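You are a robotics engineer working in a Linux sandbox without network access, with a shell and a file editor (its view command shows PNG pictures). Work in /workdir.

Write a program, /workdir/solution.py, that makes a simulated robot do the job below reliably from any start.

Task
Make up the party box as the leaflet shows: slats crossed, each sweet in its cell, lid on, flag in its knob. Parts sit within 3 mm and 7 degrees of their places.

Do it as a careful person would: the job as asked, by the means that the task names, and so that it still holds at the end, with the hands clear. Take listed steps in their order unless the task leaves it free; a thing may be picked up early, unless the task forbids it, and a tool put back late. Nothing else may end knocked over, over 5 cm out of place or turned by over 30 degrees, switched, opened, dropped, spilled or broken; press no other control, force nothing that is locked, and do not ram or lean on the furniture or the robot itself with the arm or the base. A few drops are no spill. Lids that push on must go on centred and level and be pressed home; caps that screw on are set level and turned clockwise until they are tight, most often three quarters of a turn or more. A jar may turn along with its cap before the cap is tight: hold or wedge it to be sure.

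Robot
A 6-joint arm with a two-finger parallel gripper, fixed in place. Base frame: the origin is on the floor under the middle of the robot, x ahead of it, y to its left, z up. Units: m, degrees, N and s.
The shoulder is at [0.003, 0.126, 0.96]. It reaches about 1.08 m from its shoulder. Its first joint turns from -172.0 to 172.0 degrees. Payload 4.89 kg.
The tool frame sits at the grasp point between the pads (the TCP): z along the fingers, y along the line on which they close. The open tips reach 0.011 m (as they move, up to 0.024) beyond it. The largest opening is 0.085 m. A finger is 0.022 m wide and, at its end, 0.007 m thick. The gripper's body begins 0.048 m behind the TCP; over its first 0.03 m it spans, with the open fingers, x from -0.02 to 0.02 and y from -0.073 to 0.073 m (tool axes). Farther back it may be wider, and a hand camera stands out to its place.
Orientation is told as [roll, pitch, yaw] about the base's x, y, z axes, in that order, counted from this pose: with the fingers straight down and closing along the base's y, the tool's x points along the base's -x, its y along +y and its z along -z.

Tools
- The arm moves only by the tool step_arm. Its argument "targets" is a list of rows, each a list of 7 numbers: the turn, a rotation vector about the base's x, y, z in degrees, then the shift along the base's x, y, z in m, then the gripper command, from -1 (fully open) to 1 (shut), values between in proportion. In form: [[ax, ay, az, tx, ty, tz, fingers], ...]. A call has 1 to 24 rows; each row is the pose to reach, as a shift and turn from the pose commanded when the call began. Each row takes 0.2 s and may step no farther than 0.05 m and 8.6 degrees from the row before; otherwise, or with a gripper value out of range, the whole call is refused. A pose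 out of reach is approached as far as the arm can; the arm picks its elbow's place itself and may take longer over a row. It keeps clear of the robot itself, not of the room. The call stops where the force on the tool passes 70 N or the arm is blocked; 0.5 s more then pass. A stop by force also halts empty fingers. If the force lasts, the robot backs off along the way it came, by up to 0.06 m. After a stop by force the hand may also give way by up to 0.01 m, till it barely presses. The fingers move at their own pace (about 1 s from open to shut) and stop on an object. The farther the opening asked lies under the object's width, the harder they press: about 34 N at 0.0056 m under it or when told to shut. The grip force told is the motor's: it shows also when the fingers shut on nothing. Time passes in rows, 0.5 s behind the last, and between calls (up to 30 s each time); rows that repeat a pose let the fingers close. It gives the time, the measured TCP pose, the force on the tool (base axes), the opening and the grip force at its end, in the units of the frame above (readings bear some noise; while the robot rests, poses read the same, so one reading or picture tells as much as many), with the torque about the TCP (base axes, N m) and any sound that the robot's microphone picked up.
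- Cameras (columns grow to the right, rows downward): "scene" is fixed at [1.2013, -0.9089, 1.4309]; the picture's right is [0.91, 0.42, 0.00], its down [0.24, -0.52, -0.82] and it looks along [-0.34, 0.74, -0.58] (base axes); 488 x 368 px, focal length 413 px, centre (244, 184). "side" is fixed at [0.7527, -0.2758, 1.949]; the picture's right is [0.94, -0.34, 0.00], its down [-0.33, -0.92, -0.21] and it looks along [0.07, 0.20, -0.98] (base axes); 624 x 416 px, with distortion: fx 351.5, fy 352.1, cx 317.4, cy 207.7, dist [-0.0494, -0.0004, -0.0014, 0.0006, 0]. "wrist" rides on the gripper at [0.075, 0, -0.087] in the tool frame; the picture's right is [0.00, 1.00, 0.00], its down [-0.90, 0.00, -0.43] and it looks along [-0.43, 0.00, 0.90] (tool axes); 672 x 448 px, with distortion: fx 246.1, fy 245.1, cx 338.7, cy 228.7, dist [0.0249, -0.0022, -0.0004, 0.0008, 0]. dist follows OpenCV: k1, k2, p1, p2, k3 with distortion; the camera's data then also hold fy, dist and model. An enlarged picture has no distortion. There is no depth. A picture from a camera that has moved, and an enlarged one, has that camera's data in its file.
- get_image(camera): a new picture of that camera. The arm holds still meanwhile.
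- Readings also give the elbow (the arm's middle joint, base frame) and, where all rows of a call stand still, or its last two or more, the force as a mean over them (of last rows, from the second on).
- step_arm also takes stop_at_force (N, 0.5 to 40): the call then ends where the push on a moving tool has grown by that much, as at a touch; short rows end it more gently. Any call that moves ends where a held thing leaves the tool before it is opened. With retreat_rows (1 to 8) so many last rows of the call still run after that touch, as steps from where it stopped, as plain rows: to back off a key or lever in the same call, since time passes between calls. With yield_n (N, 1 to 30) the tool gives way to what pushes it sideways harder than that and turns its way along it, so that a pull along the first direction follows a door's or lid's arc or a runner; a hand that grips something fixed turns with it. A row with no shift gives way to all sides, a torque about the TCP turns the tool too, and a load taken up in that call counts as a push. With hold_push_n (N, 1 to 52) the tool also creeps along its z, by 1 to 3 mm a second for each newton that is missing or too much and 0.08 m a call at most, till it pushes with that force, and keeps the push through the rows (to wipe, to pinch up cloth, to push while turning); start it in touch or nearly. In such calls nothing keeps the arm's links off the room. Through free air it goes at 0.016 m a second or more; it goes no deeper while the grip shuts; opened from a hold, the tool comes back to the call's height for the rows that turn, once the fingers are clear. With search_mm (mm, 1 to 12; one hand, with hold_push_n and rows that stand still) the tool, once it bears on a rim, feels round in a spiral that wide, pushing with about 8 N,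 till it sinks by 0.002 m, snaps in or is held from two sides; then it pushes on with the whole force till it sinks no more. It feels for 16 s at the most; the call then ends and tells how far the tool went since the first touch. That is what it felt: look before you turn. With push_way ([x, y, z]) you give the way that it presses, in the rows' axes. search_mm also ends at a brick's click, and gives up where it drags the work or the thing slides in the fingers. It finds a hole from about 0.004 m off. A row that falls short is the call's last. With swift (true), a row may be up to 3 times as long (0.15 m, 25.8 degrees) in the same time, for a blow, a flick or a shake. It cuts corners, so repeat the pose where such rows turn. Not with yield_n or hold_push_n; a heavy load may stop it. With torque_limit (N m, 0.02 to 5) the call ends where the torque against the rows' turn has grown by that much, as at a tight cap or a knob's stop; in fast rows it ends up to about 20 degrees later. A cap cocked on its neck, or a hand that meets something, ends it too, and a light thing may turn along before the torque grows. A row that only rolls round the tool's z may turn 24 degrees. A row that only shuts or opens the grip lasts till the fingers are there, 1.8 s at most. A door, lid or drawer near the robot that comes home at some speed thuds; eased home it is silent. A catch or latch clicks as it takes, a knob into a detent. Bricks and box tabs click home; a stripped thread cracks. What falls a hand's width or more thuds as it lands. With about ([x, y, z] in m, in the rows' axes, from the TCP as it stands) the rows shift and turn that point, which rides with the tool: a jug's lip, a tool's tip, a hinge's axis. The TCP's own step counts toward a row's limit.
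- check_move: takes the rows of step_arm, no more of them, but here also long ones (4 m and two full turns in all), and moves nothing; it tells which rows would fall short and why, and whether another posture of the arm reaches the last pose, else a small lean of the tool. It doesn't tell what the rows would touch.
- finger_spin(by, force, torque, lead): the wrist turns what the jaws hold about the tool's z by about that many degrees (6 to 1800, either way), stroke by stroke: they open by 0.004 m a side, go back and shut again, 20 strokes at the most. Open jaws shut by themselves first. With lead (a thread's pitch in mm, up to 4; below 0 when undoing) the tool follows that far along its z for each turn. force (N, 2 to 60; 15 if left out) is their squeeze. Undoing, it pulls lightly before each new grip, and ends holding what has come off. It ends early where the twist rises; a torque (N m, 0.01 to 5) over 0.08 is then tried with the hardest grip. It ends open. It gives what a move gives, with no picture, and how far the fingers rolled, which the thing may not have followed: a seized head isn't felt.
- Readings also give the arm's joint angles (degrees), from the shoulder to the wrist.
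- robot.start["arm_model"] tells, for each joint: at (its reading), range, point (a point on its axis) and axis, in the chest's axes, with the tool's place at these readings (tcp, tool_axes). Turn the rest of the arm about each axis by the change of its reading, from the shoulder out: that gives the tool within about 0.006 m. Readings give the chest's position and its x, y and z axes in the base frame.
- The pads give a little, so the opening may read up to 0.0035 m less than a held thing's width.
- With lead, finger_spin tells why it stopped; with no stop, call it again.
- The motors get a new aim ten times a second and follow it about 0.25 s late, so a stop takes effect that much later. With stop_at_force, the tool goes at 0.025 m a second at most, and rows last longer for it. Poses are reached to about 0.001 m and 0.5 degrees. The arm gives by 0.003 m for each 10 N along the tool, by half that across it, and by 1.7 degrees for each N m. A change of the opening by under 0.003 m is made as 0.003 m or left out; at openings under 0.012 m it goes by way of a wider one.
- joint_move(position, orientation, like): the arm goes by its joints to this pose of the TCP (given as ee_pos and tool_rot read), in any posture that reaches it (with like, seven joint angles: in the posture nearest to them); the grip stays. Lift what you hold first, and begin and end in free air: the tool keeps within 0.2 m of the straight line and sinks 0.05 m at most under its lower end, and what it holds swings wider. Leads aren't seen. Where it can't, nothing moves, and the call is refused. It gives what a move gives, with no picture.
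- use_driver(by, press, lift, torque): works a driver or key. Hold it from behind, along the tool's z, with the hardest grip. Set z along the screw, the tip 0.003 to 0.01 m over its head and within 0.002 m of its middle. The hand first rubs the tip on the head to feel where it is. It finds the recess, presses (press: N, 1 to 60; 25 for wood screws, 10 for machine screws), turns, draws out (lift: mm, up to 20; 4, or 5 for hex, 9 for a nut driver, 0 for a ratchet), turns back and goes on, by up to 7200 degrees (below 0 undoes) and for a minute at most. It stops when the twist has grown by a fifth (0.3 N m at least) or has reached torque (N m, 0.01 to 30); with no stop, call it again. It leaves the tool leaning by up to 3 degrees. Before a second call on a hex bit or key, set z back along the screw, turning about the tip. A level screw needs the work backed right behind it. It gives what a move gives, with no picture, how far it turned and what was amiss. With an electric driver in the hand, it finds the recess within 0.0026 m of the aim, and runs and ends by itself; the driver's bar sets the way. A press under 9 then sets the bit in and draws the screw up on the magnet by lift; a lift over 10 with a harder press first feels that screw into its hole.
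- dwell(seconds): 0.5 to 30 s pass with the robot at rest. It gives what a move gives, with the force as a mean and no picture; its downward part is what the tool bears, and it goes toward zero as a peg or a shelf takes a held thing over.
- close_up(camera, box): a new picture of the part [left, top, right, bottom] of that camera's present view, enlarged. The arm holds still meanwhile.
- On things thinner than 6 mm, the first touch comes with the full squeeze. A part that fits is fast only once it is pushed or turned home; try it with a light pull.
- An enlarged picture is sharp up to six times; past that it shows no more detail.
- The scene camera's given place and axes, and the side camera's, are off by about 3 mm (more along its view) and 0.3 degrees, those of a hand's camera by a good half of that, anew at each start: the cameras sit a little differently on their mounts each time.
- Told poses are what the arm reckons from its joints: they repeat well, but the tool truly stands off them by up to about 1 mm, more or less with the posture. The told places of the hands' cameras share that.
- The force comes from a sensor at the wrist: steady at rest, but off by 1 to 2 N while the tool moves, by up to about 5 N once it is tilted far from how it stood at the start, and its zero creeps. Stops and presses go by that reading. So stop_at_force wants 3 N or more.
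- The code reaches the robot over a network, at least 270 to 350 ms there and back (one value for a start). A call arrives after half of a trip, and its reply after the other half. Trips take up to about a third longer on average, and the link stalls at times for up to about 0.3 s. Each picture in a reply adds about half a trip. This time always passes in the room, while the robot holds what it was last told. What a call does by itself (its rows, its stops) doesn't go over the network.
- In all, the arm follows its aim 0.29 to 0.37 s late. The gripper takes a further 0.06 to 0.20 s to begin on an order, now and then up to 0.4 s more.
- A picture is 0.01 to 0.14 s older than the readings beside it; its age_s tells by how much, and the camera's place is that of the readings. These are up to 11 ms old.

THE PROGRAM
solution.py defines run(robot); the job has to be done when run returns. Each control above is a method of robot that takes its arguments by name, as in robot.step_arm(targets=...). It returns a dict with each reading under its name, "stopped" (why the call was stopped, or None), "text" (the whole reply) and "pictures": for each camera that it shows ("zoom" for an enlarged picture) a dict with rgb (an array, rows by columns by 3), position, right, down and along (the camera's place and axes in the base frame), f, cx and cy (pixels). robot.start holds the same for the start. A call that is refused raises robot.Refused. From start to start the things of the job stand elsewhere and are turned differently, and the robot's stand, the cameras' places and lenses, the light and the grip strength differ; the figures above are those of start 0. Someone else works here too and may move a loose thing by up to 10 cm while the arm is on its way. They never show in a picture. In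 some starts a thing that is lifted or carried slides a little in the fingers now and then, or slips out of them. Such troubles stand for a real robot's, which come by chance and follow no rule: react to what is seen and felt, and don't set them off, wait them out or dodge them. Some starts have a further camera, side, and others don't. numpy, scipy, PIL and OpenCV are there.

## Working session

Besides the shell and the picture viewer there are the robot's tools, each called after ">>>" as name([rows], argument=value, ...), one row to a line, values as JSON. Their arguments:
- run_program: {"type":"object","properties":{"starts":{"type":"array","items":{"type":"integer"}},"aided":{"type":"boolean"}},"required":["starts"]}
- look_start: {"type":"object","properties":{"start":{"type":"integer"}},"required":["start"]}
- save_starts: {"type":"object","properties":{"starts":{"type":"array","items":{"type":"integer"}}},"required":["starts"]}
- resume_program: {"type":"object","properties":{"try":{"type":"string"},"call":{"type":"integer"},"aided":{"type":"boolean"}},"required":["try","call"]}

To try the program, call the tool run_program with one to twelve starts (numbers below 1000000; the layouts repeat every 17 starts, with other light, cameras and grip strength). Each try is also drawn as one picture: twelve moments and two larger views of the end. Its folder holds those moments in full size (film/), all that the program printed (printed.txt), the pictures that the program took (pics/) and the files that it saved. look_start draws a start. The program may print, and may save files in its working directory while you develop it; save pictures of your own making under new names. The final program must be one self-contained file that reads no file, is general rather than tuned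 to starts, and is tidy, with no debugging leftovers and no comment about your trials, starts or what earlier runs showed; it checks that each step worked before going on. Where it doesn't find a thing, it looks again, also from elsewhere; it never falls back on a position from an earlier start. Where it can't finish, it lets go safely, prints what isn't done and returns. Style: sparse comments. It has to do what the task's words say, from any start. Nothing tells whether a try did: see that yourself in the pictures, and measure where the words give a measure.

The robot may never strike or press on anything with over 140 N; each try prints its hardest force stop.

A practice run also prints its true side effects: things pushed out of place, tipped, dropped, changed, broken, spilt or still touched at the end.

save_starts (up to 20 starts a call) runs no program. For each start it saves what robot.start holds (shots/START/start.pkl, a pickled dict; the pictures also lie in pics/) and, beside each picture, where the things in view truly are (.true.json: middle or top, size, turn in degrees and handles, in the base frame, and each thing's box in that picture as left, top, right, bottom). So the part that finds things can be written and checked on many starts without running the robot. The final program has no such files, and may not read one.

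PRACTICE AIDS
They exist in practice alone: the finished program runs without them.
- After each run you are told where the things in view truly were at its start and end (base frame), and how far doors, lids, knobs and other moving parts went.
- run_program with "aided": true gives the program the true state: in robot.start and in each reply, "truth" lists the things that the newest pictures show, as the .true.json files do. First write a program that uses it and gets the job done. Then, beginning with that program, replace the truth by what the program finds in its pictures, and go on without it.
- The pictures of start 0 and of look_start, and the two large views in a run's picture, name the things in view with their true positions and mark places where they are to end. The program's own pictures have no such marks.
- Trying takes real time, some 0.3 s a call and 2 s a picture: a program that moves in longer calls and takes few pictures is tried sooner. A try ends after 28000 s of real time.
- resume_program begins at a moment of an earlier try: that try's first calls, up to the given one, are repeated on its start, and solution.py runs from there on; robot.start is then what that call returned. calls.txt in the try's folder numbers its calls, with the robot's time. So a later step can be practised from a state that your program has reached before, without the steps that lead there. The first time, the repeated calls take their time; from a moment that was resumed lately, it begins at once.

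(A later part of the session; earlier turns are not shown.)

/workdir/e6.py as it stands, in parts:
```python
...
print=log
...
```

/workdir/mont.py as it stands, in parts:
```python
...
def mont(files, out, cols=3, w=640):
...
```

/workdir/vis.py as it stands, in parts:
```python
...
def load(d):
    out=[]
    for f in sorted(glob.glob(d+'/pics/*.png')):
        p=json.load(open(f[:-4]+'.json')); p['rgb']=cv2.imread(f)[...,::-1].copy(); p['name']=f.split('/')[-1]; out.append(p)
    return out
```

View /workdir/v/m1.png

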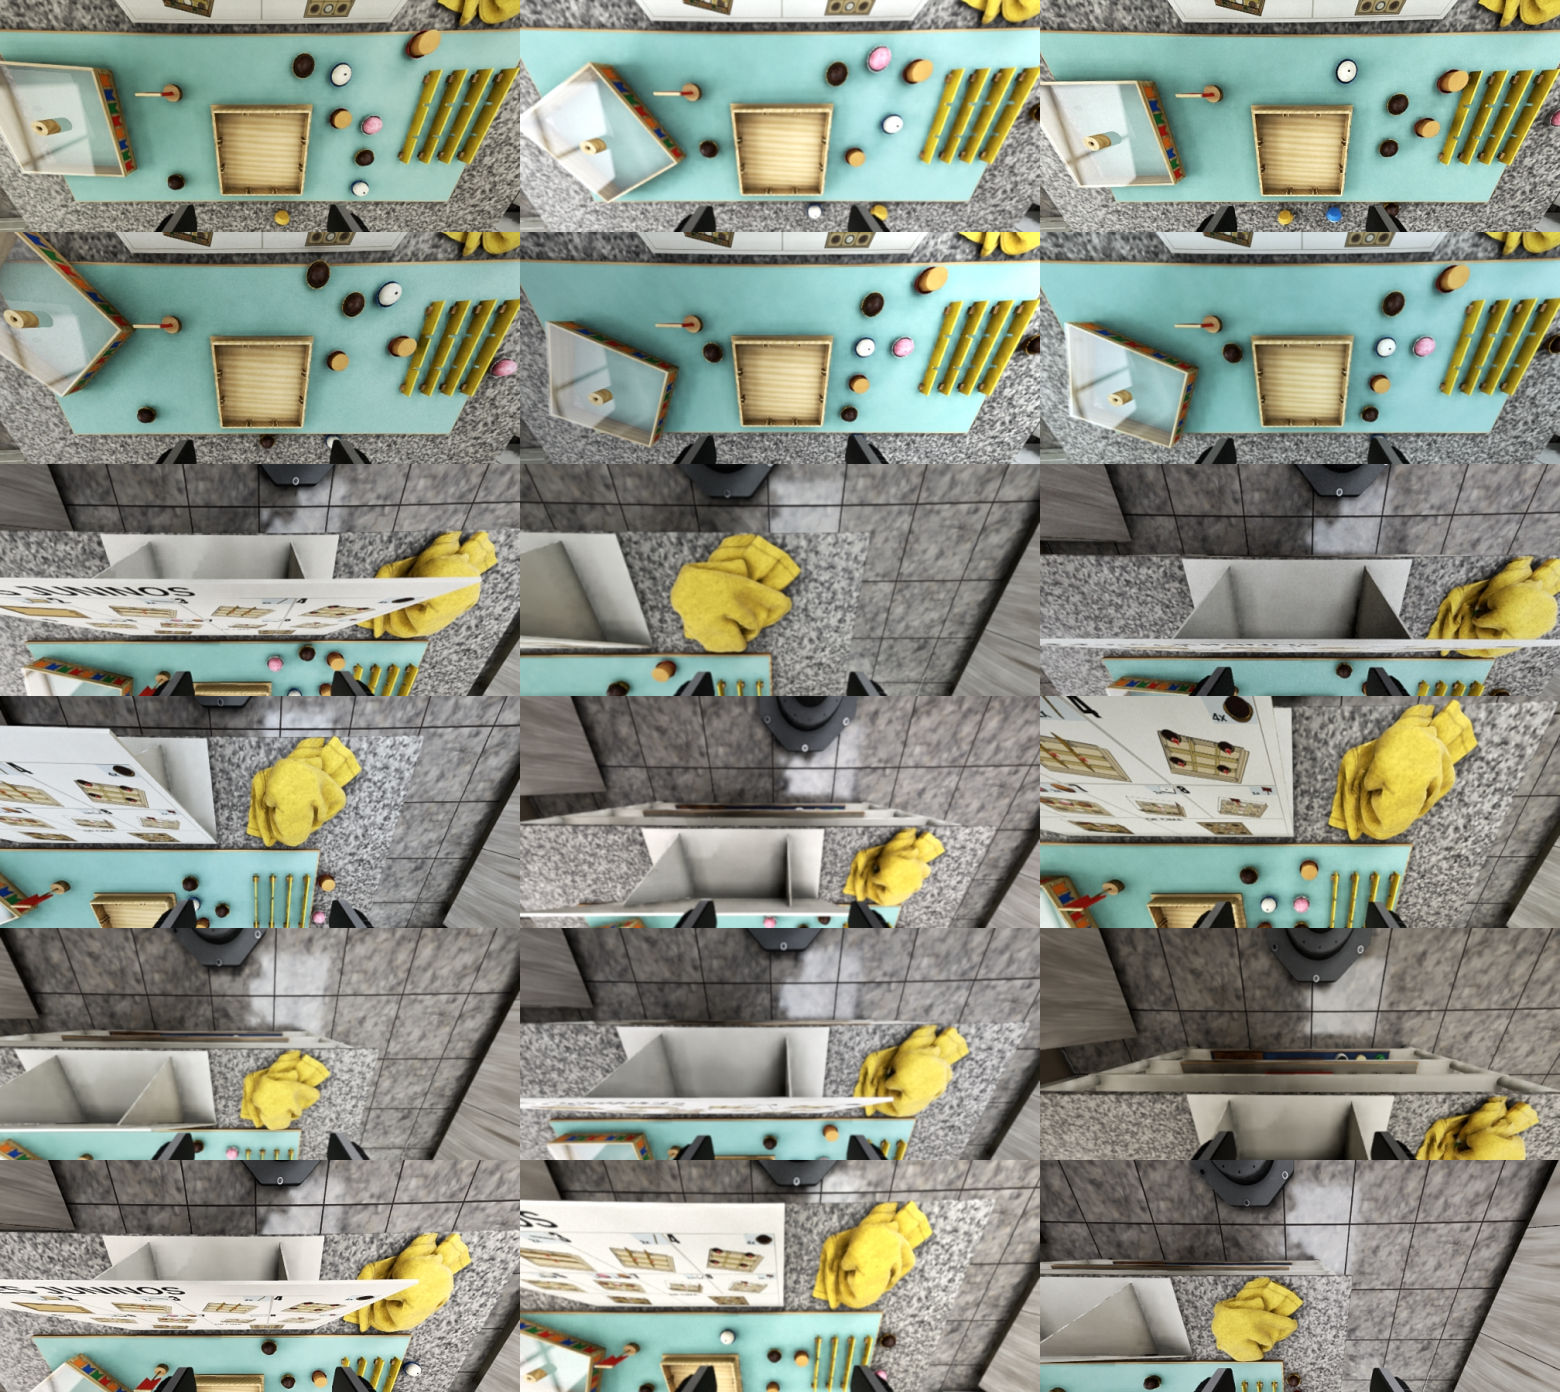

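```bash
cd /workdir; ls; wc -l *.py; cat base.py; cat logh.py; cat wrap.py
```

```text
base.py
e1.py
e2.py
e3.py
e4.py
e5.py
e6.py
e7.py
fixes.pkl
g1.py
g2.py
g3.py
g4.py
geo.py
kin.py
logh.py
mont.py
pics
runs
shots
solution.py
start0
v
vis.py
wrap.py
   48 base.py
   21 e1.py
   17 e2.py
   21 e3.py
   15 e4.py
   29 e5.py
   80 e6.py
   23 e7.py
   40 g1.py
   40 g2.py
   17 g3.py
   56 g4.py
   14 geo.py
   29 kin.py
   18 logh.py
   14 mont.py
   94 solution.py
   33 vis.py
    5 wrap.py
  614 total
import numpy as np, cv2, pickle
from scipy.spatial.transform import Rotation as Rot
np.set_printoptions(precision=4,suppress=True,linewidth=200)
R0=np.diag([-1.,1,-1]); Z=np.array([0,0,1.])
def rv(v): return Rot.from_rotvec(v).as_matrix()
def rot(axis,deg): return Rot.from_euler(axis,deg,degrees=True).as_matrix()
def ori(yaw,tilt=0,az=None):
    a=np.radians(yaw if az is None else az); k=np.array([np.sin(a),-np.cos(a),0])
    return rv(k*np.radians(tilt))@rot('z',yaw)@R0
def split(p,R):
    k=np.cross(-Z,R[:,2]); s=np.linalg.norm(k); t=k*(np.arctan2(s,-R[2,2])/s if s>1e-9 else 0)
    M=rv(-t)@R@R0; az=np.arctan2(p[1],p[0]-.06)-.2
    return np.r_[p,t[:2],(np.arctan2(M[1,0],M[0,0])-az+np.pi)%(2*np.pi)-np.pi+az]
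def join(x): return x[:3],rv([x[3],x[4],0])@rv([0,0,x[5]])@R0
def tip(w): return 0.0112+np.sqrt(.057**2-(w/2-.005)**2)-.0429
class Arm:
    def __init__(s,robot):
        s.robot=robot; s.take(robot.start); s.g=s.w if s.w>.083 else 0; s.shots=[]
    def take(s,r):
        s.r=r; s.p=np.array(r['ee_pos']); s.R=Rot.from_euler('xyz',r['tool_rot'],degrees=True).as_matrix()@R0
        s.w=r['grip_width']; s.f=np.array(r['ft_force']); return r
    def go(s,*way,grip=None,step=0.045,hold=0,**kw):
        if grip is not None: s.g=grip
        poses=[]; x=split(s.p,s.R); R=s.R
        for q,S in way:
            R=R if S is None else S; y=split(np.array(q,float),R); d=y-x
            n=max(1,int(np.ceil(max(np.linalg.norm(d[:3])/step,np.degrees(np.linalg.norm(d[3:]))/7.5))))
            poses+=[join(x+d*i/n) for i in range(1,n+1)]; x=y
        poses+=[join(x)]*hold
        for i in range(0,len(poses),24):
            rows=[[*np.degrees(Rot.from_matrix(S@s.R.T).as_rotvec()),*(q-s.p),np.clip(1-2*s.g/0.085,-1,1)] for q,S in poses[i:i+24]]
            r=s.take(s.robot.step_arm(targets=[[float(x) for x in w] for w in rows],**kw))
            if r['stopped']: print('STOPPED',r['stopped']); break
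        return r
    def grip(s,w):
        s.g=w; return s.take(s.robot.step_arm(targets=[[0,0,0,0,0,0,float(np.clip(1-2*w/.085,-1,1))]]))
    def say(s,t=''): print(t,s.p,np.round(s.r['tool_rot'],2),'F',s.f,'w',s.w,s.r['grip_force'],'t',s.r['time_s'])
    def pic(s,box=None,cam='wrist',tag=''):
        r=s.robot.get_image(camera=cam) if box is None else s.robot.close_up(camera=cam,box=[int(b) for b in box])
        p=dict(list(r['pictures'].values())[0]); p['tag']=tag; p['p']=s.p; p['R']=s.R; p['q']=s.r['joint angles']; p['w']=s.r['grip_width']
        s.truth=p['truth']=r.get('truth'); s.shots.append(p); return p
    def zoom(s,P,size,tag=''):
        c=s.p+s.R@np.array([0.075,0,-0.087]); A=s.R@np.array([[0,1,0],[-.9028,0,-.4299],[-.4299,0,.9028]]).T
        d=A.T@(np.array(P)-c); u,v=338.7+246.1*d[0]/d[2],228.7+245.1*d[1]/d[2]; h=max(37,246*size/2/d[2])
        h=min(h,224); u=np.clip(u,1.5*h,672-1.5*h); v=np.clip(v,h,448-h)
        return s.pic([u-1.5*h,v-h,u+1.5*h,v+h],tag=tag)
    def save(s): pickle.dump(s.shots,open('shots.pkl','wb'))
def things(T,key): return [t for t in (T['things'] if isinstance(T,dict) else T) if key in t['name']]
LOG=[]
def log(*a): LOG.append(' '.join(str(x) for x in a)); open('log.txt','w').write('\n'.join(LOG)+'\n')
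print=log
KNOWN=[]
def see(A,cam='wrist',tag=''):
    A.pic(cam=cam,tag=tag); note(A,A.truth,tag)
def note(A,T,tag):
    for t in things(T,''):
        if 'tilt' not in t or 'yaw' not in t: continue
        same=[k for k in KNOWN if k['name']==t['name']]
        k=min(same,key=lambda k:np.linalg.norm(np.subtract(k['centre'],t['centre']))) if same else None
        d=np.linalg.norm(np.subtract(k['centre'],t['centre'])) if k else 9
        if d>.0025 or abs(k['tilt']-t['tilt'])>2:
            if tag!='start': log('   NEW',tag,t['name'],t['centre'],t['yaw'],t['tilt'],'tool',(np.array(t['centre'])-A.p)@A.R)
            KNOWN.append(t)
def near(A,key,c):
    L=things(A.truth,key)
    return min(L,key=lambda q:np.linalg.norm(q['centre']-np.array(c))) if L else None
_run=run
def run(robot):
    import traceback
    try: _run(robot)
    except Exception: log(traceback.format_exc())
```

```bash
cd /workdir; cat vis.py; cat g4.py; cat kin.py
```

```text
import numpy as np, cv2, json, glob, pickle
from scipy.spatial.transform import Rotation as Rot
from scipy.optimize import least_squares
np.set_printoptions(precision=5,suppress=True,linewidth=200)
def rv(v): return cv2.Rodrigues(np.asarray(v,float))[0]
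class View:
    def __init__(s,p):
        s.rgb=p['rgb']; s.img=cv2.GaussianBlur(p['rgb'].astype(np.float32),(0,0),0.7)
        s.c=np.array(p['position'],float); A=np.array([p['right'],p['down'],p['along']],float).T
        u,_,vt=np.linalg.svd(A); s.A=u@vt
        s.f=np.array([p['f'],p.get('fy',p['f'])]); s.o=np.array([p['cx'],p['cy']]); s.d=p.get('dist')
    def proj(s,P,fix=None):
        X=(P-s.c)@s.A
        if fix is not None: X=(X-fix[:3])@rv(fix[3:])
        x=X[...,:2]/X[...,2:]
        if s.d is not None:
            k1,k2,p1,p2=s.d[:4]; r=(x*x).sum(-1); a,b=x[...,0],x[...,1]; k=1+k1*r+k2*r*r
            x=np.stack([a*k+2*p1*a*b+p2*(r+2*a*a),b*k+p1*(r+2*b*b)+2*p2*a*b],-1)
        return x*s.f+s.o-0.5
def seek(img,uv,n,w,reach):
    t=np.arange(-reach-1,reach+1.01,.5); q=(uv[:,None]+t[None,:,None]*n[:,None]).astype(np.float32)
    pr=cv2.remap(img,q[...,0],q[...,1],cv2.INTER_LINEAR,borderMode=cv2.BORDER_REPLICATE)
    pr=(pr*w[:,None]).sum(-1); g=pr[:,3:]-pr[:,:-3]; t=(t[3:]+t[:-3])/2
    k=np.clip(np.argmax(g*np.exp(-.5*(t/reach)**2),1),1,len(t)-2); i=np.arange(len(k))
    a,b,c=g[i,k-1],g[i,k],g[i,k+1]
    off=t[k]+.5*np.clip(.5*(a-c)/np.minimum(a-2*b+c,-1e-6),-1,1)
    ok=(uv[:,0]>2)&(uv[:,0]<img.shape[1]-3)&(uv[:,1]>2)&(uv[:,1]<img.shape[0]-3)
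    return off,b*ok
def load(d):
    out=[]
    for f in sorted(glob.glob(d+'/pics/*.png')):
        p=json.load(open(f[:-4]+'.json')); p['rgb']=cv2.imread(f)[...,::-1].copy(); p['name']=f.split('/')[-1]; out.append(p)
    return out
from vis import *
M0=np.array([.075,0,-.0877]); A0=np.array([[0,1,0],[-.9027,0,-.4303],[-.4303,0,.9027]]).T; u,_,vt=np.linalg.svd(A0); A0=u@vt
LUM=np.ones(3)/3; RG=np.array([1,-1,0.])
t=np.r_[np.linspace(-.075,-.04,4),np.linspace(-.018,.018,4),np.linspace(.04,.075,4)]
def box(x,D,v,B0):
    E=[]
    for k in range(4):
        R=rv([0,0,x[3]+k*np.pi/2]); cl=(v.c-B0)@rv([0,0,k*np.pi/2])
        def add(h,z,w): E.append((np.stack([h+0*t,t,z+0*t],1)@R.T+x[:3],R[:,1],R[:,0],w))
        if cl[0]<0.07: add(D[0],0,LUM)
        sl=(0.0915-cl[0])/cl[2]
        if sl>0.6: add(D[1],0,-RG)
        elif sl>0.25 and sl<0.4: add(D[2],-D[3],-RG)
        if sl<0.1: add(D[4],-D[5],-RG)
    return E
def fing(F,v):
    y0,tr,to,tip,L=F; hw=.011; E=[]; R=v.A@A0.T; p=v.c-R@M0; X,Y,Z=np.eye(3)
    def add(a,b,n,w): E.append((np.linspace(a,b,14)@R.T+p,R@(np.subtract(b,a)),R@n,w))
    for s in(-1,1):
        add((hw,s*(y0+to),tip-.034),(hw,s*(y0+to),tip-.018),s*Y,-LUM)
        add((hw,s*(y0+tr),tip-.034),(hw,s*(y0+tr),tip-.008),s*Y,LUM)
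        add((-.005,s*y0,tip),(.005,s*y0,tip),Z,LUM)
        add((-hw,s*y0,tip-.026),(-hw,s*y0,tip-.008),-X,LUM)
    return E
def pts(E): return np.vstack([e[0] for e in E])
def measure(v,E,fix,reach):
    P=pts(E); T,N,W=[np.vstack([np.tile(e[i],(len(e[0]),1)) for e in E]) for i in(1,2,3)]
    uv=v.proj(P,fix); tg=v.proj(P+1e-4*T,fix)-uv; n=v.proj(P+1e-4*N,fix)-uv
    nn=np.stack([tg[:,1],-tg[:,0]],1); nn/=np.linalg.norm(nn,axis=1)[:,None]; nn*=np.sign((nn*n).sum(1))[:,None]
    off,st=seek(v.img,uv,nn,W,reach); return uv+nn*off[:,None],nn,st>4
data=[]
for d,B0 in [('006_start0',[.825,-.13,.784]),('007_start1',[.825,-.18,.784]),('007_start5',[.775,-.23,.784]),('007_start10',[.775,-.18,.784])]:
    S=pickle.load(open(f'runs/{d}/shots.pkl','rb')); b=np.mean([s['position']-s['p']-View(s).A@A0.T@M0 for s in S],0)
    for s in S: s['position']=s['position']-b
    data.append((np.array(B0),[View(s) for s in S if s['tag']=='box'],[View(s) for s in S if s['tag'] in('fl','fr')],[View(s) for s in S if s['tag']=='fb']))
x=np.r_[.0841,.0875,.0894,.003,.0963,.0295, .0425,.0015,.007,.011,.0375, np.concatenate([np.r_[B0,0,np.zeros(6)] for B0,*_ in data])]; x0=x.copy()
sig=np.r_[[.002]*11,np.tile(np.r_[[.003]*3,.002,[.003]*3,[.005]*3],4)]
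def sets(x):
    for i,(B0,VB,VF,_) in enumerate(data):
        y=x[11+10*i:21+10*i]
        for v in VB: yield v,box(y,x[:6],v,B0),y[4:],1
        for v in VF: yield v,fing(x[6:11],v),y[4:],3
for reach in (8,6,4,2,2):
    obs=[measure(v,E,f,reach*k) for v,E,f,k in sets(x)]
    def res(x): return np.concatenate([((v.proj(pts(E),f)-q)*n).sum(1)[ok] for (v,E,f,k),(q,n,ok) in zip(sets(x),obs)]+[(x-x0)/sig])
    x=least_squares(res,x,loss='cauchy',f_scale=reach/4,x_scale=sig,max_nfev=6).x
print(x[:11]*1000,np.median(np.abs(res(x))))
for i,(B0,VB,VF,VFB) in enumerate(data):
    y=x[11+10*i:21+10*i]; print('box',(y[:3]-B0)*1000,np.degrees(y[3]),'cam',y[4:7]*1000,np.degrees(y[7:]))
    for V,k in((VF,3),(VFB,1.5)):
        f=np.zeros(6); sg=np.r_[[.002]*3,[.002]*3]
        for reach in(10,6,3,2):
            obs=[measure(v,fing(x[6:11],v),f,reach*k) for v in V]
            def r2(f): return np.concatenate([((v.proj(pts(fing(x[6:11],v)),f)-q)*n).sum(1)[ok] for v,(q,n,ok) in zip(V,obs)]+[f/sg])
            f=least_squares(r2,f,loss='cauchy',f_scale=reach*k/4,x_scale=sg).x
        print('      fingers only',f[:3]*1000,np.degrees(f[3:]),np.median(np.abs(r2(f))))
import numpy as np
from scipy.spatial.transform import Rotation as Rot
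B0=np.array([0.06,0,0.96]); Z=np.array([0,0,1.])
def ik(p,z,flip=1):
    """vectorised over z (N,3). returns dict of link points"""
    w3=p-0.242*z-B0
    r=np.hypot(w3[:,0],w3[:,1])
    q1=np.arctan2(w3[:,1],w3[:,0])-np.arcsin(0.134/r)
    e=np.stack([np.cos(q1),np.sin(q1),0*q1],1); a=np.stack([-np.sin(q1),np.cos(q1),0*q1],1)
    g=flip*np.cross(z,a); g/=np.linalg.norm(g,axis=1)[:,None]
    w1=w3-0.1*g-0.134*a
    x=(w1*e).sum(1); h=w1[:,2]; d=np.hypot(x,h)
    c=(d*d-0.425**2-0.392**2)/(2*0.425*0.392)
    ok=c<np.cos(np.radians(4))
    q4=np.arccos(np.clip(c,-1,1))
    q2=np.arctan2(x,h)-np.arctan2(0.392*np.sin(q4),0.425+0.392*np.cos(q4))
    el=0.425*(e*np.sin(q2)[:,None]+Z*np.cos(q2)[:,None])
    caps=[(0.138*a,el+0.138*a,0.05),(el+0.027*a,el+0.147*a,0.058),(el+0.007*a,w1+0.007*a,0.04),(w1-0.01*a,w1+0.13*a,0.04),(w1+0.134*a-0.01*g,w3+0.01*g,0.04),(w3-0.02*z,w3+0.16*z,0.042)]
    return ok,[(A+B0,B+B0,r) for A,B,r in caps],np.degrees(q4)
def clear(caps,cx,cy):
    o=np.array([cx+0.0965,cy,0.745]); up=np.array([-0.142,0,0.26]); L=np.linalg.norm(up); up/=L; n=np.cross([0,1,0],up)
    best=9
    for A,B,r in caps:
        for t in np.linspace(0,1,25):
            P=A+(B-A)*t-o
            s=P@up; dd=np.sqrt((s-np.clip(s,0,L))**2+(P[:,1]-np.clip(P[:,1],-.21,.21))**2+(P@n)**2)-r
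            best=np.minimum(best,dd)
            best=np.minimum(best,P[:,2]+0.745-r-0.752)
    return best
```

```bash
cd /workdir; cat e6.py; cat e7.py; python3 -c "
import json,glob
f=sorted(glob.glob('shots/0/pics/*true.json'));print(f)
d=json.load(open(f[0]));
for t in (d['things'] if isinstance(d,dict) else d)[:30]: print(json.dumps(t)[:330])
" | head -40
```

```text
LOG=[]
def log(*a): LOG.append(' '.join(str(x) for x in a)); open('log.txt','w').write('\n'.join(LOG)+'\n')
print=log
KNOWN=[]
def see(A,cam='wrist',tag=''):
    A.pic(cam=cam,tag=tag); note(A,A.truth,tag)
def note(A,T,tag):
    for t in things(T,''):
        if 'tilt' not in t or 'yaw' not in t: continue
        same=[k for k in KNOWN if k['name']==t['name']]
        k=min(same,key=lambda k:np.linalg.norm(np.subtract(k['centre'],t['centre']))) if same else None
        d=np.linalg.norm(np.subtract(k['centre'],t['centre'])) if k else 9
        if d>.0025 or abs(k['tilt']-t['tilt'])>2:
            if tag!='start': log('   NEW',tag,t['name'],t['centre'],t['yaw'],t['tilt'],'tool',(np.array(t['centre'])-A.p)@A.R)
            KNOWN.append(t)
def near(A,key,c):
    L=things(A.truth,key)
    return min(L,key=lambda q:np.linalg.norm(q['centre']-np.array(c))) if L else None
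def run(robot):
    A=Arm(robot); T=robot.start['truth']; note(A,T,'start')
    sl=sorted(t['centre'] for t in things(T,'slat')); B=np.array([sl[0][0]+0.065,sl[0][1]-0.295,0.7575])
    A.go(([A.p[0],A.p[1],1.1],None),([B[0]-.05,B[1],1.05],ori(0))); see(A,tag='start')
    for c,d,yaw in zip(sl,([-.028,0],[.028,0],[0,-.028],[0,.028]),(90,90,0,0)):
      for k in range(3):
        zt=.764+tip(.003); log('slat',c,A.r['time_s'])
        A.go(([A.p[0],A.p[1],.88],None),([c[0],c[1],.88],ori(0)),grip=.02); see(A,tag='pre'); t=near(A,'slat',c); c=t['centre']
        if 20<t['tilt']<160: break
        A.go(([c[0],c[1],.81],None)); A.go(([c[0],c[1],zt],None),step=.008); A.grip(0)
        A.go(([c[0],c[1],.81],None),step=.01)
        if A.w<.001: log('  LOST lift',A.p); see(A,tag='lost'); continue
        P=B+[*d,0]; z0=zt+.0055
        A.go(([c[0],c[1],.86],None),([P[0],P[1],.86],ori(yaw)),([P[0],P[1],z0+.04],None))
        if A.w<.001: log('  LOST carry',A.p); see(A,tag='lost'); continue
        see(A,tag='over'); u=-A.R[:,0]; Rt=ori(yaw,-4)
        C=np.array([P[0],P[1],0]); off=np.array([0,0,zt-.764])@ori(yaw)
        def at(s,h,R): return (C+u*s+[0,0,.7695+h]+R@off,R)
        A.go(at(-.003,.036,Rt),at(-.003,.0285,Rt),at(.0015,.0285,Rt),at(.0015,.0285,Rt),at(.001,.022,ori(yaw)),at(0,.015,ori(yaw)),step=.004); A.say('  toe')
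        A.go(([P[0],P[1],z0-.003],None),step=.004,stop_at_force=8); A.say(f' in {A.p[2]-z0:.4f}')
        A.grip(.015); A.go(([P[0],P[1],.88],None)); see(A,tag='after'); break
    cells={'choc':[(-1,-1),(1,-1),(-1,1),(1,1)],'cocon':[(-1,0),(1,0)],'straw':[(0,0)],'fudge':[(0,-1),(0,1)]}
    for key in cells:
      for t,ce in zip(things(T,key),cells[key]):
        c=np.array(t['centre'])
        for k in range(3):
            if np.hypot(c[0]-.06,c[1])>.86 or c[0]<B[0]-.165: break
            log(key,c,A.r['time_s'])
            A.go(([A.p[0],A.p[1],.87],None),([c[0],c[1],.87],ori(0)),grip=.05); see(A,tag='pre'); t=near(A,key,c)
            if t is None or t['tilt']>20: break
            c=np.array(t['centre']); h=.005+tip(.036)
            A.go(([c[0],c[1],.82],None)); A.go(([c[0],c[1],t['foot_top_z'][0]+h],None),step=.008); A.grip(.029); A.say(' grip')
            A.go(([c[0],c[1],.83],None),step=.02)
            if A.w<.0305: log('  LOST lift',A.p); see(A,tag='lost'); continue
            P=B+np.array([*ce,0])*.056
            yaw=45 if cells[key].index(ce)%2 else 0; A.go(([P[0],P[1],.83],ori(yaw)))
            if A.w<.0305: log('  LOST carry',A.p); see(A,tag='lost'); continue
            see(A,tag='over')
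            A.go(([P[0],P[1],.815],None)); A.go(([P[0],P[1],P[2]+h+.001],None),step=.006,stop_at_force=3); A.say(f' down {yaw} {ce} tip {A.p[2]-tip(A.w):.4f}'); A.grip(A.w+.003); A.say(' open'); A.go(([P[0],P[1],.87],None),step=.02); see(A,tag='after'); break
    t=things(T,'lid')[0]
    for k in range(3):
        c=np.array(t['centre']); log('lid',c); tl=10 if np.hypot(c[0]-.06,c[1])>.86 else 0
        y=(t['yaw']+30+45)%90-75
        A.go(([A.p[0],A.p[1],.9],None),([c[0],c[1],.9],ori(y,tl)),grip=.045); see(A,tag='pre'); t=near(A,'lid',c); c=np.array(t['centre']); y=(t['yaw']+30+45)%90-75
        G=np.array([c[0],c[1],t['foot_top_z'][1]-.014]); R=ori(y,tl); P=G-R[:,2]*tip(.024)
        A.go((P+[0,0,.03],R)); A.go((P,R),step=.01); A.grip(0); A.say('lid'); A.go((P+[0,0,.09],None),step=.02)
        if A.w<.01: log('  LOST lift',A.p); see(A,tag='lost'); continue
        R=ori(0,tl); P=np.array([B[0],B[1],.8245-.014])-R[:,2]*tip(.024)
        A.go((P+[0,0,.09],R),(P+[0,0,.04],R))
        if A.w<.01: log('  LOST carry',A.p); see(A,tag='lost'); continue
        see(A,tag='over'); A.go((P-[0,0,.004],R),step=.004,stop_at_force=15); A.say(f' on {A.p-P}'); A.grip(.045); A.go((P+[0,0,.1],None)); see(A,tag='after'); break
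    L=near(A,'lid',B); t=things(T,'flag')[0]
    for k in range(3):
        c=np.array(t['centre']); log('flag',c); zt=.818+tip(.003)
        A.go(([c[0],c[1],.93],ori(90)),grip=.03); see(A,tag='pre'); t=near(A,'flag',c); c=np.array(t['centre'])
        A.go(([c[0],c[1],zt],None),step=.01); A.grip(0); A.go(([c[0],c[1],.95],None),step=.02)
        if A.w<.001: log('  LOST lift',A.p); see(A,tag='lost'); continue
        z0=zt+L['foot_top_z'][1]-.752
        A.go(([B[0],B[1],.95],None),([B[0],B[1],z0+.005],None))
        if A.w<.001: log('  LOST carry',A.p); see(A,tag='lost'); continue
        see(A,tag='over'); A.go(([B[0],B[1],z0-.025],None),step=.003,stop_at_force=4); A.say(f' in {A.p[2]-z0:.4f}'); A.grip(.03); A.go((A.p+[0,0,.08],None)); see(A,tag='after'); break
    see(A,'scene','end'); A.save()
def run(robot):
    A=Arm(robot); T=robot.start['truth']; note(A,T,'start')
    sl=sorted(t['centre'] for t in things(T,'slat')); B=np.array([sl[0][0]+0.065,sl[0][1]-0.295,0.7575])
    top=np.array([B[0]-.315-.0455,B[1],1.005]); R=ori(90,28.6,0); z=R[:,2]
    A.go(([A.p[0],A.p[1],1.12],None),(top-z*.11,R),grip=.04); see(A,tag='start'); A.go((top-z*.05,R)); A.pic(tag='leaf')
    G=top+z*(.025-tip(.003)); A.go((G,R),step=.01,stop_at_force=4); A.say('in'); A.grip(0); A.say('grip'); log(A.r['wrist_torque'])
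    A.go((G+[0,0,.008],R),step=.004); A.say('lift'); log(A.r['wrist_torque']); see(A,tag='lift')
    A.go((G+[0,-.38,.008],R),step=.02); A.say('moved'); log(A.r['wrist_torque']); see(A,tag='moved')
    A.go((G+[0,-.38,0],R),step=.004); A.say('down'); A.grip(.04); A.go((top+[0,-.38,0]-z*.08,R)); see(A,tag='aside'); see(A,'scene',tag='aside')
    c=sl[0]; zt=.764+tip(.003)
    A.go(([c[0],c[1],1.1],ori(0)),([c[0],c[1],.81],None),grip=.02); A.go(([c[0],c[1],zt],None),step=.008); A.grip(0); A.go(([c[0],c[1],.86],None))
    R=ori(90,25,180); P=np.array([B[0]-.135,B[1]-.02,.768]); A.go(([P[0],P[1],.86],ori(90)),(P-R[:,2]*tip(.003),R)); A.grip(.04); A.go(([P[0],P[1],.87],ori(90))); see(A,tag='flat')
    t=near(A,'slat',P); c=np.array(t['centre']); log(t); y=(t['yaw']-90+90)%180-90+90
    h=tip(.024)+.0005
    A.go(([c[0],c[1],.79],ori(y))); A.go(([c[0],c[1],.752+h],None),step=.004); A.say('edge'); A.grip(.018); A.say('edge'); A.go(([c[0],c[1],.82],None),step=.01); A.say('up'); see(A,tag='edgeheld')
    f=np.radians(50); R=ori(90,50,0); ex=B[0]-.205
    low=np.array([ex-.012/np.tan(f),B[1],.74]); mid=low+.012*np.array([np.cos(f),0,np.sin(f)])+[0,0,.007]; P=mid-R[:,2]*h
    A.go((P+[0,0,.05],R)); A.go((P,R),step=.006,stop_at_force=4); A.say(f'lean {A.p-P}'); A.grip(.028); A.say('open'); A.go((P-R[:,2]*.03+[0,0,.02],R),step=.01); A.go(([ex,B[1],.85],ori(90))); see(A,tag='lean'); A.zoom([ex,B[1],.75],.1,'lean')
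    A.go(([ex-.03,B[1],.80],ori(0)),grip=.06); zt=.7412+tip(.06)
    A.go(([ex-.03,B[1],zt],None),step=.008); A.go(([ex-.011-.0068,B[1],zt],None),step=.002); A.say('push'); A.go(([ex-.025,B[1],zt],None),([ex-.025,B[1],.8],None),step=.01)
    A.go(([ex,B[1],.85],ori(90)),grip=.02); see(A,tag='steep'); A.zoom([ex,B[1],.75],.1,'steep')
    zt=.7535+tip(.003); A.go(([ex-.001,B[1],.8],None)); A.go(([ex-.001,B[1],zt],None),step=.006); A.grip(0); A.say('regrasp'); A.go(([ex,B[1],.85],None),step=.01); see(A,tag='held'); A.say('held')
    A.save()
['shots/0/pics/000_scene.true.json', 'shots/0/pics/000_side.true.json', 'shots/0/pics/000_wrist.true.json']
{"name": "divider slat", "centre": [0.76, 0.165, 0.764], "size": [0.167, 0.003, 0.024], "yaw": 180.0, "tilt": 0, "foot_top_z": [0.752, 0.776], "box": [234, 138, 282, 156]}
{"name": "divider slat", "centre": [0.76, 0.205, 0.764], "size": [0.167, 0.003, 0.024], "yaw": 180.0, "tilt": 0, "foot_top_z": [0.752, 0.776], "box": [240, 133, 287, 150]}
{"name": "divider slat", "centre": [0.76, 0.245, 0.764], "size": [0.167, 0.003, 0.024], "yaw": 180.0, "tilt": 180, "foot_top_z": [0.752, 0.776], "box": [245, 128, 291, 144]}
{"name": "divider slat", "centre": [0.76, 0.285, 0.764], "size": [0.167, 0.003, 0.024], "yaw": 180.0, "tilt": 180, "foot_top_z": [0.752, 0.776], "box": [249, 123, 295, 139]}
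{"name": "chocolate sweet", "centre": [0.996, -0.081, 0.756], "size": [0.037, 0.037, 0.034], "yaw": -71.0, "tilt": 108, "foot_top_z": [0.727, 0.786], "box": [296, 203, 310, 217]}
{"name": "chocolate sweet", "centre": [0.668, -0.059, 0.769], "size": [0.037, 0.037, 0.034], "yaw": 89.0, "tilt": 0, "foot_top_z": [0.752, 0.786], "box": [192, 168, 205, 181]}
{"name": "chocolate sweet", "centre": [0.833, 0.082, 0.769], "size": [0.037, 0.037, 0.034], "yaw": -92.0, "tilt": 0, "foot_top_z": [0.752, 0.786], "box": [263, 158, 276, 170]}
{"name": "chocolate sweet", "centre": [0.889, -0.318, 0.769], "size": [0.037, 0.037, 0.034], "yaw": -67.0, "tilt": 0, "foot_top_z": [0.752, 0.786], "box": [218, 247, 234, 264]}
{"name": "coconut sweet", "centre": [0.905, 0.088, 0.769], "size": [0.037, 0.037, 0.034], "yaw": -165.0, "tilt": 0, "foot_top_z": [0.752, 0.786], "box": [286, 162, 299, 175]}
{"name": "coconut sweet", "centre": [0.682, 0.006, 0.769], "size": [0.037, 0.037, 0.034], "yaw": -168.0, "tilt": 0, "foot_top_z": [0.752, 0.786], "box": [207, 158, 219, 171]}
{"name": "peanut fudge", "centre": [0.754, 0.017, 0.768], "size": [0.037, 0.037, 0.033], "yaw": 59.0, "tilt": 0, "foot_top_z": [0.752, 0.785], "box": [230, 160, 243, 175]}
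{"name": "peanut fudge", "centre": [0.641, 0.125, 0.768], "size": [0.037, 0.037, 0.033], "yaw": -5.0, "tilt": 0, "foot_top_z": [0.752, 0.785], "box": [214, 137, 225, 150]}
{"name": "strawberry sweet", "centre": [0.767, 0.08, 0.769], "size": [0.037, 0.037, 0.034], "yaw": -91.0, "tilt": 0, "foot_top_z": [0.752, 0.786], "box": [243, 153, 255, 165]}
{"name": "window lid", "centre": [0.764, -0.491, 0.785], "size": [0.189, 0.189, 0.067], "yaw": 87.0, "tilt": 0, "foot_top_z": [0.752, 0.819], "box": [60, 238, 198, 352]}
{"name": "little flag", "centre": [0.71, -0.293, 0.794], "size": [0.038, 0.004, 0.085], "yaw": 90.0, "tilt": 3, "foot_top_z": [0.751, 0.838], "box": [157, 199, 169, 226]}
{"name": "yellow t-shirt", "centre": [0.512, 0.246, 0.772], "corners": [[0.613, 0.195, 0.744], [0.465, 0.363, 0.748], [0.413, 0.29, 0.742], [0.583, 0.146, 0.743]], "top_z": 0.851, "own_corners": [[0.591, 0.25, 0.741], [0.519, 0.242, 0.741], [0.463, 0.344, 0.741], [0.567, 0.169, 0.741]], "lies_open": 0.2, "neck": [0.428, 0.269, 0
```

View /workdir/start0/pics/000_scene.png

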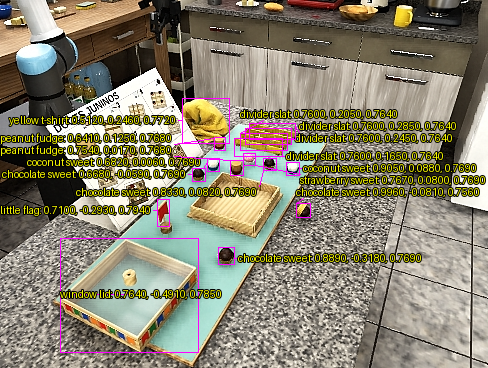

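```bash
cd /workdir; ls runs; ls runs/007_start1/pics | head -30; cat mont.py; python3 -c "
import pickle
for d in ['007_start1','005_start3','008_start3','009_start3']:
    S=pickle.load(open(f'runs/{d}/shots.pkl','rb'))
    print(d,[(i,s['tag'],s['rgb'].shape[:2] if i==0 else '') for i,s in enumerate(S)])
print(S[0].keys())
" | tr -d "'" | sed 's/, )/)/g'
```

```text
002_start3
003_start3
004_start3
005_start3
006_start0
006_start10
006_start3
006_start5
007_start1
007_start10
007_start5
008_start3
009_start3
011_start3
012_start3
013_start0
013_start1
013_start10
013_start20
013_start37
013_start5
014_start3
000_scene.json
000_scene.png
000_side.json
000_side.png
000_wrist.json
000_wrist.png
003_wrist.json
003_wrist.png
006_wrist.json
006_wrist.png
007_zoom.json
007_zoom.png
009_wrist.json
009_wrist.png
012_zoom.json
012_zoom.png
013_zoom.json
013_zoom.png
014_zoom.json
014_zoom.png
016_zoom.json
016_zoom.png
019_zoom.json
019_zoom.png
021_zoom.json
021_zoom.png
024_zoom.json
024_zoom.png
026_zoom.json
026_zoom.png
import sys, cv2, numpy as np
def mont(files, out, cols=3, w=640):
    ims=[cv2.imread(f) if isinstance(f,str) else f for f in files]
    h=max(int(i.shape[0]*w/i.shape[1]) for i in ims)
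    tiles=[]
    for f,i in zip(files,ims):
        r=cv2.resize(i,(w,int(i.shape[0]*w/i.shape[1])),interpolation=cv2.INTER_CUBIC if w>i.shape[1] else cv2.INTER_AREA)
        t=np.zeros((h,w,3),np.uint8); t[:r.shape[0]]=r
        if isinstance(f,str): cv2.putText(t,f.split('/')[-1],(4,14),0,0.5,(0,0,255),1)
        tiles.append(t)
    while len(tiles)%cols: tiles.append(np.zeros_like(tiles[0]))
    cv2.imwrite(out,np.vstack([np.hstack(tiles[i:i+cols]) for i in range(0,len(tiles),cols)]))
if __name__=="__main__":
    mont(sys.argv[4:],sys.argv[1],int(sys.argv[2]),int(sys.argv[3]))
007_start1 [(0, over, (448, 672)), (1, over), (2, over2), (3, over), (4, fl), (5, fr), (6, fb), (7, box), (8, box), (9, box), (10, box), (11, box), (12, box), (13, box), (14, box), (15, box), (16, box), (17, box), (18, box), (19, box), (20, box), (21, box)]
005_start3 [(0, , (448, 672)), (1, fudge), (2, coco), (3, straw), (4, choc), (5, choc), (6, box), (7, boxc), (8, boxg), (9, flag), (10, flag), (11, flag), (12, flag), (13, flag), (14, lid), (15, knob), (16, lid), (17, knob), (18, lid), (19, knob), (20, fingers), (21, fingers), (22, fingers), (23, fingers)]
008_start3 [(0, held, (448, 672)), (1, held), (2, held), (3, held)]
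009_start3 [(0, fb, (448, 672)), (1, rack), (2, slat), (3, slatw), (4, after), (5, rack), (6, slat), (7, slatw), (8, after), (9, rack), (10, slat), (11, slatw), (12, after), (13, rack), (14, slat), (15, slatw), (16, after), (17, lid), (18, lidheld), (19, lidover), (20, lidon), (21, flag), (22, flagheld), (23, flagheld), (24, flagover), (25, end)]
dict_keys([position, right, down, along, f, cx, cy, age_s, rgb, tag, p, R, q, w, truth])
```

```bash
cd /workdir; python3 mont.py v/a.png 2 672 runs/007_start1/pics/003_wrist.png runs/007_start1/pics/006_wrist.png runs/007_start1/pics/009_wrist.png runs/007_start1/pics/000_wrist.png; python3 -c "
import pickle,cv2
from mont import mont
S=pickle.load(open('runs/005_start3/shots.pkl','rb'))
mont([S[i]['rgb'][...,::-1] for i in (1,2,3,4,9,11,14,15,6)],'v/b.png',3,448)
"
```

```text
(no output)
```

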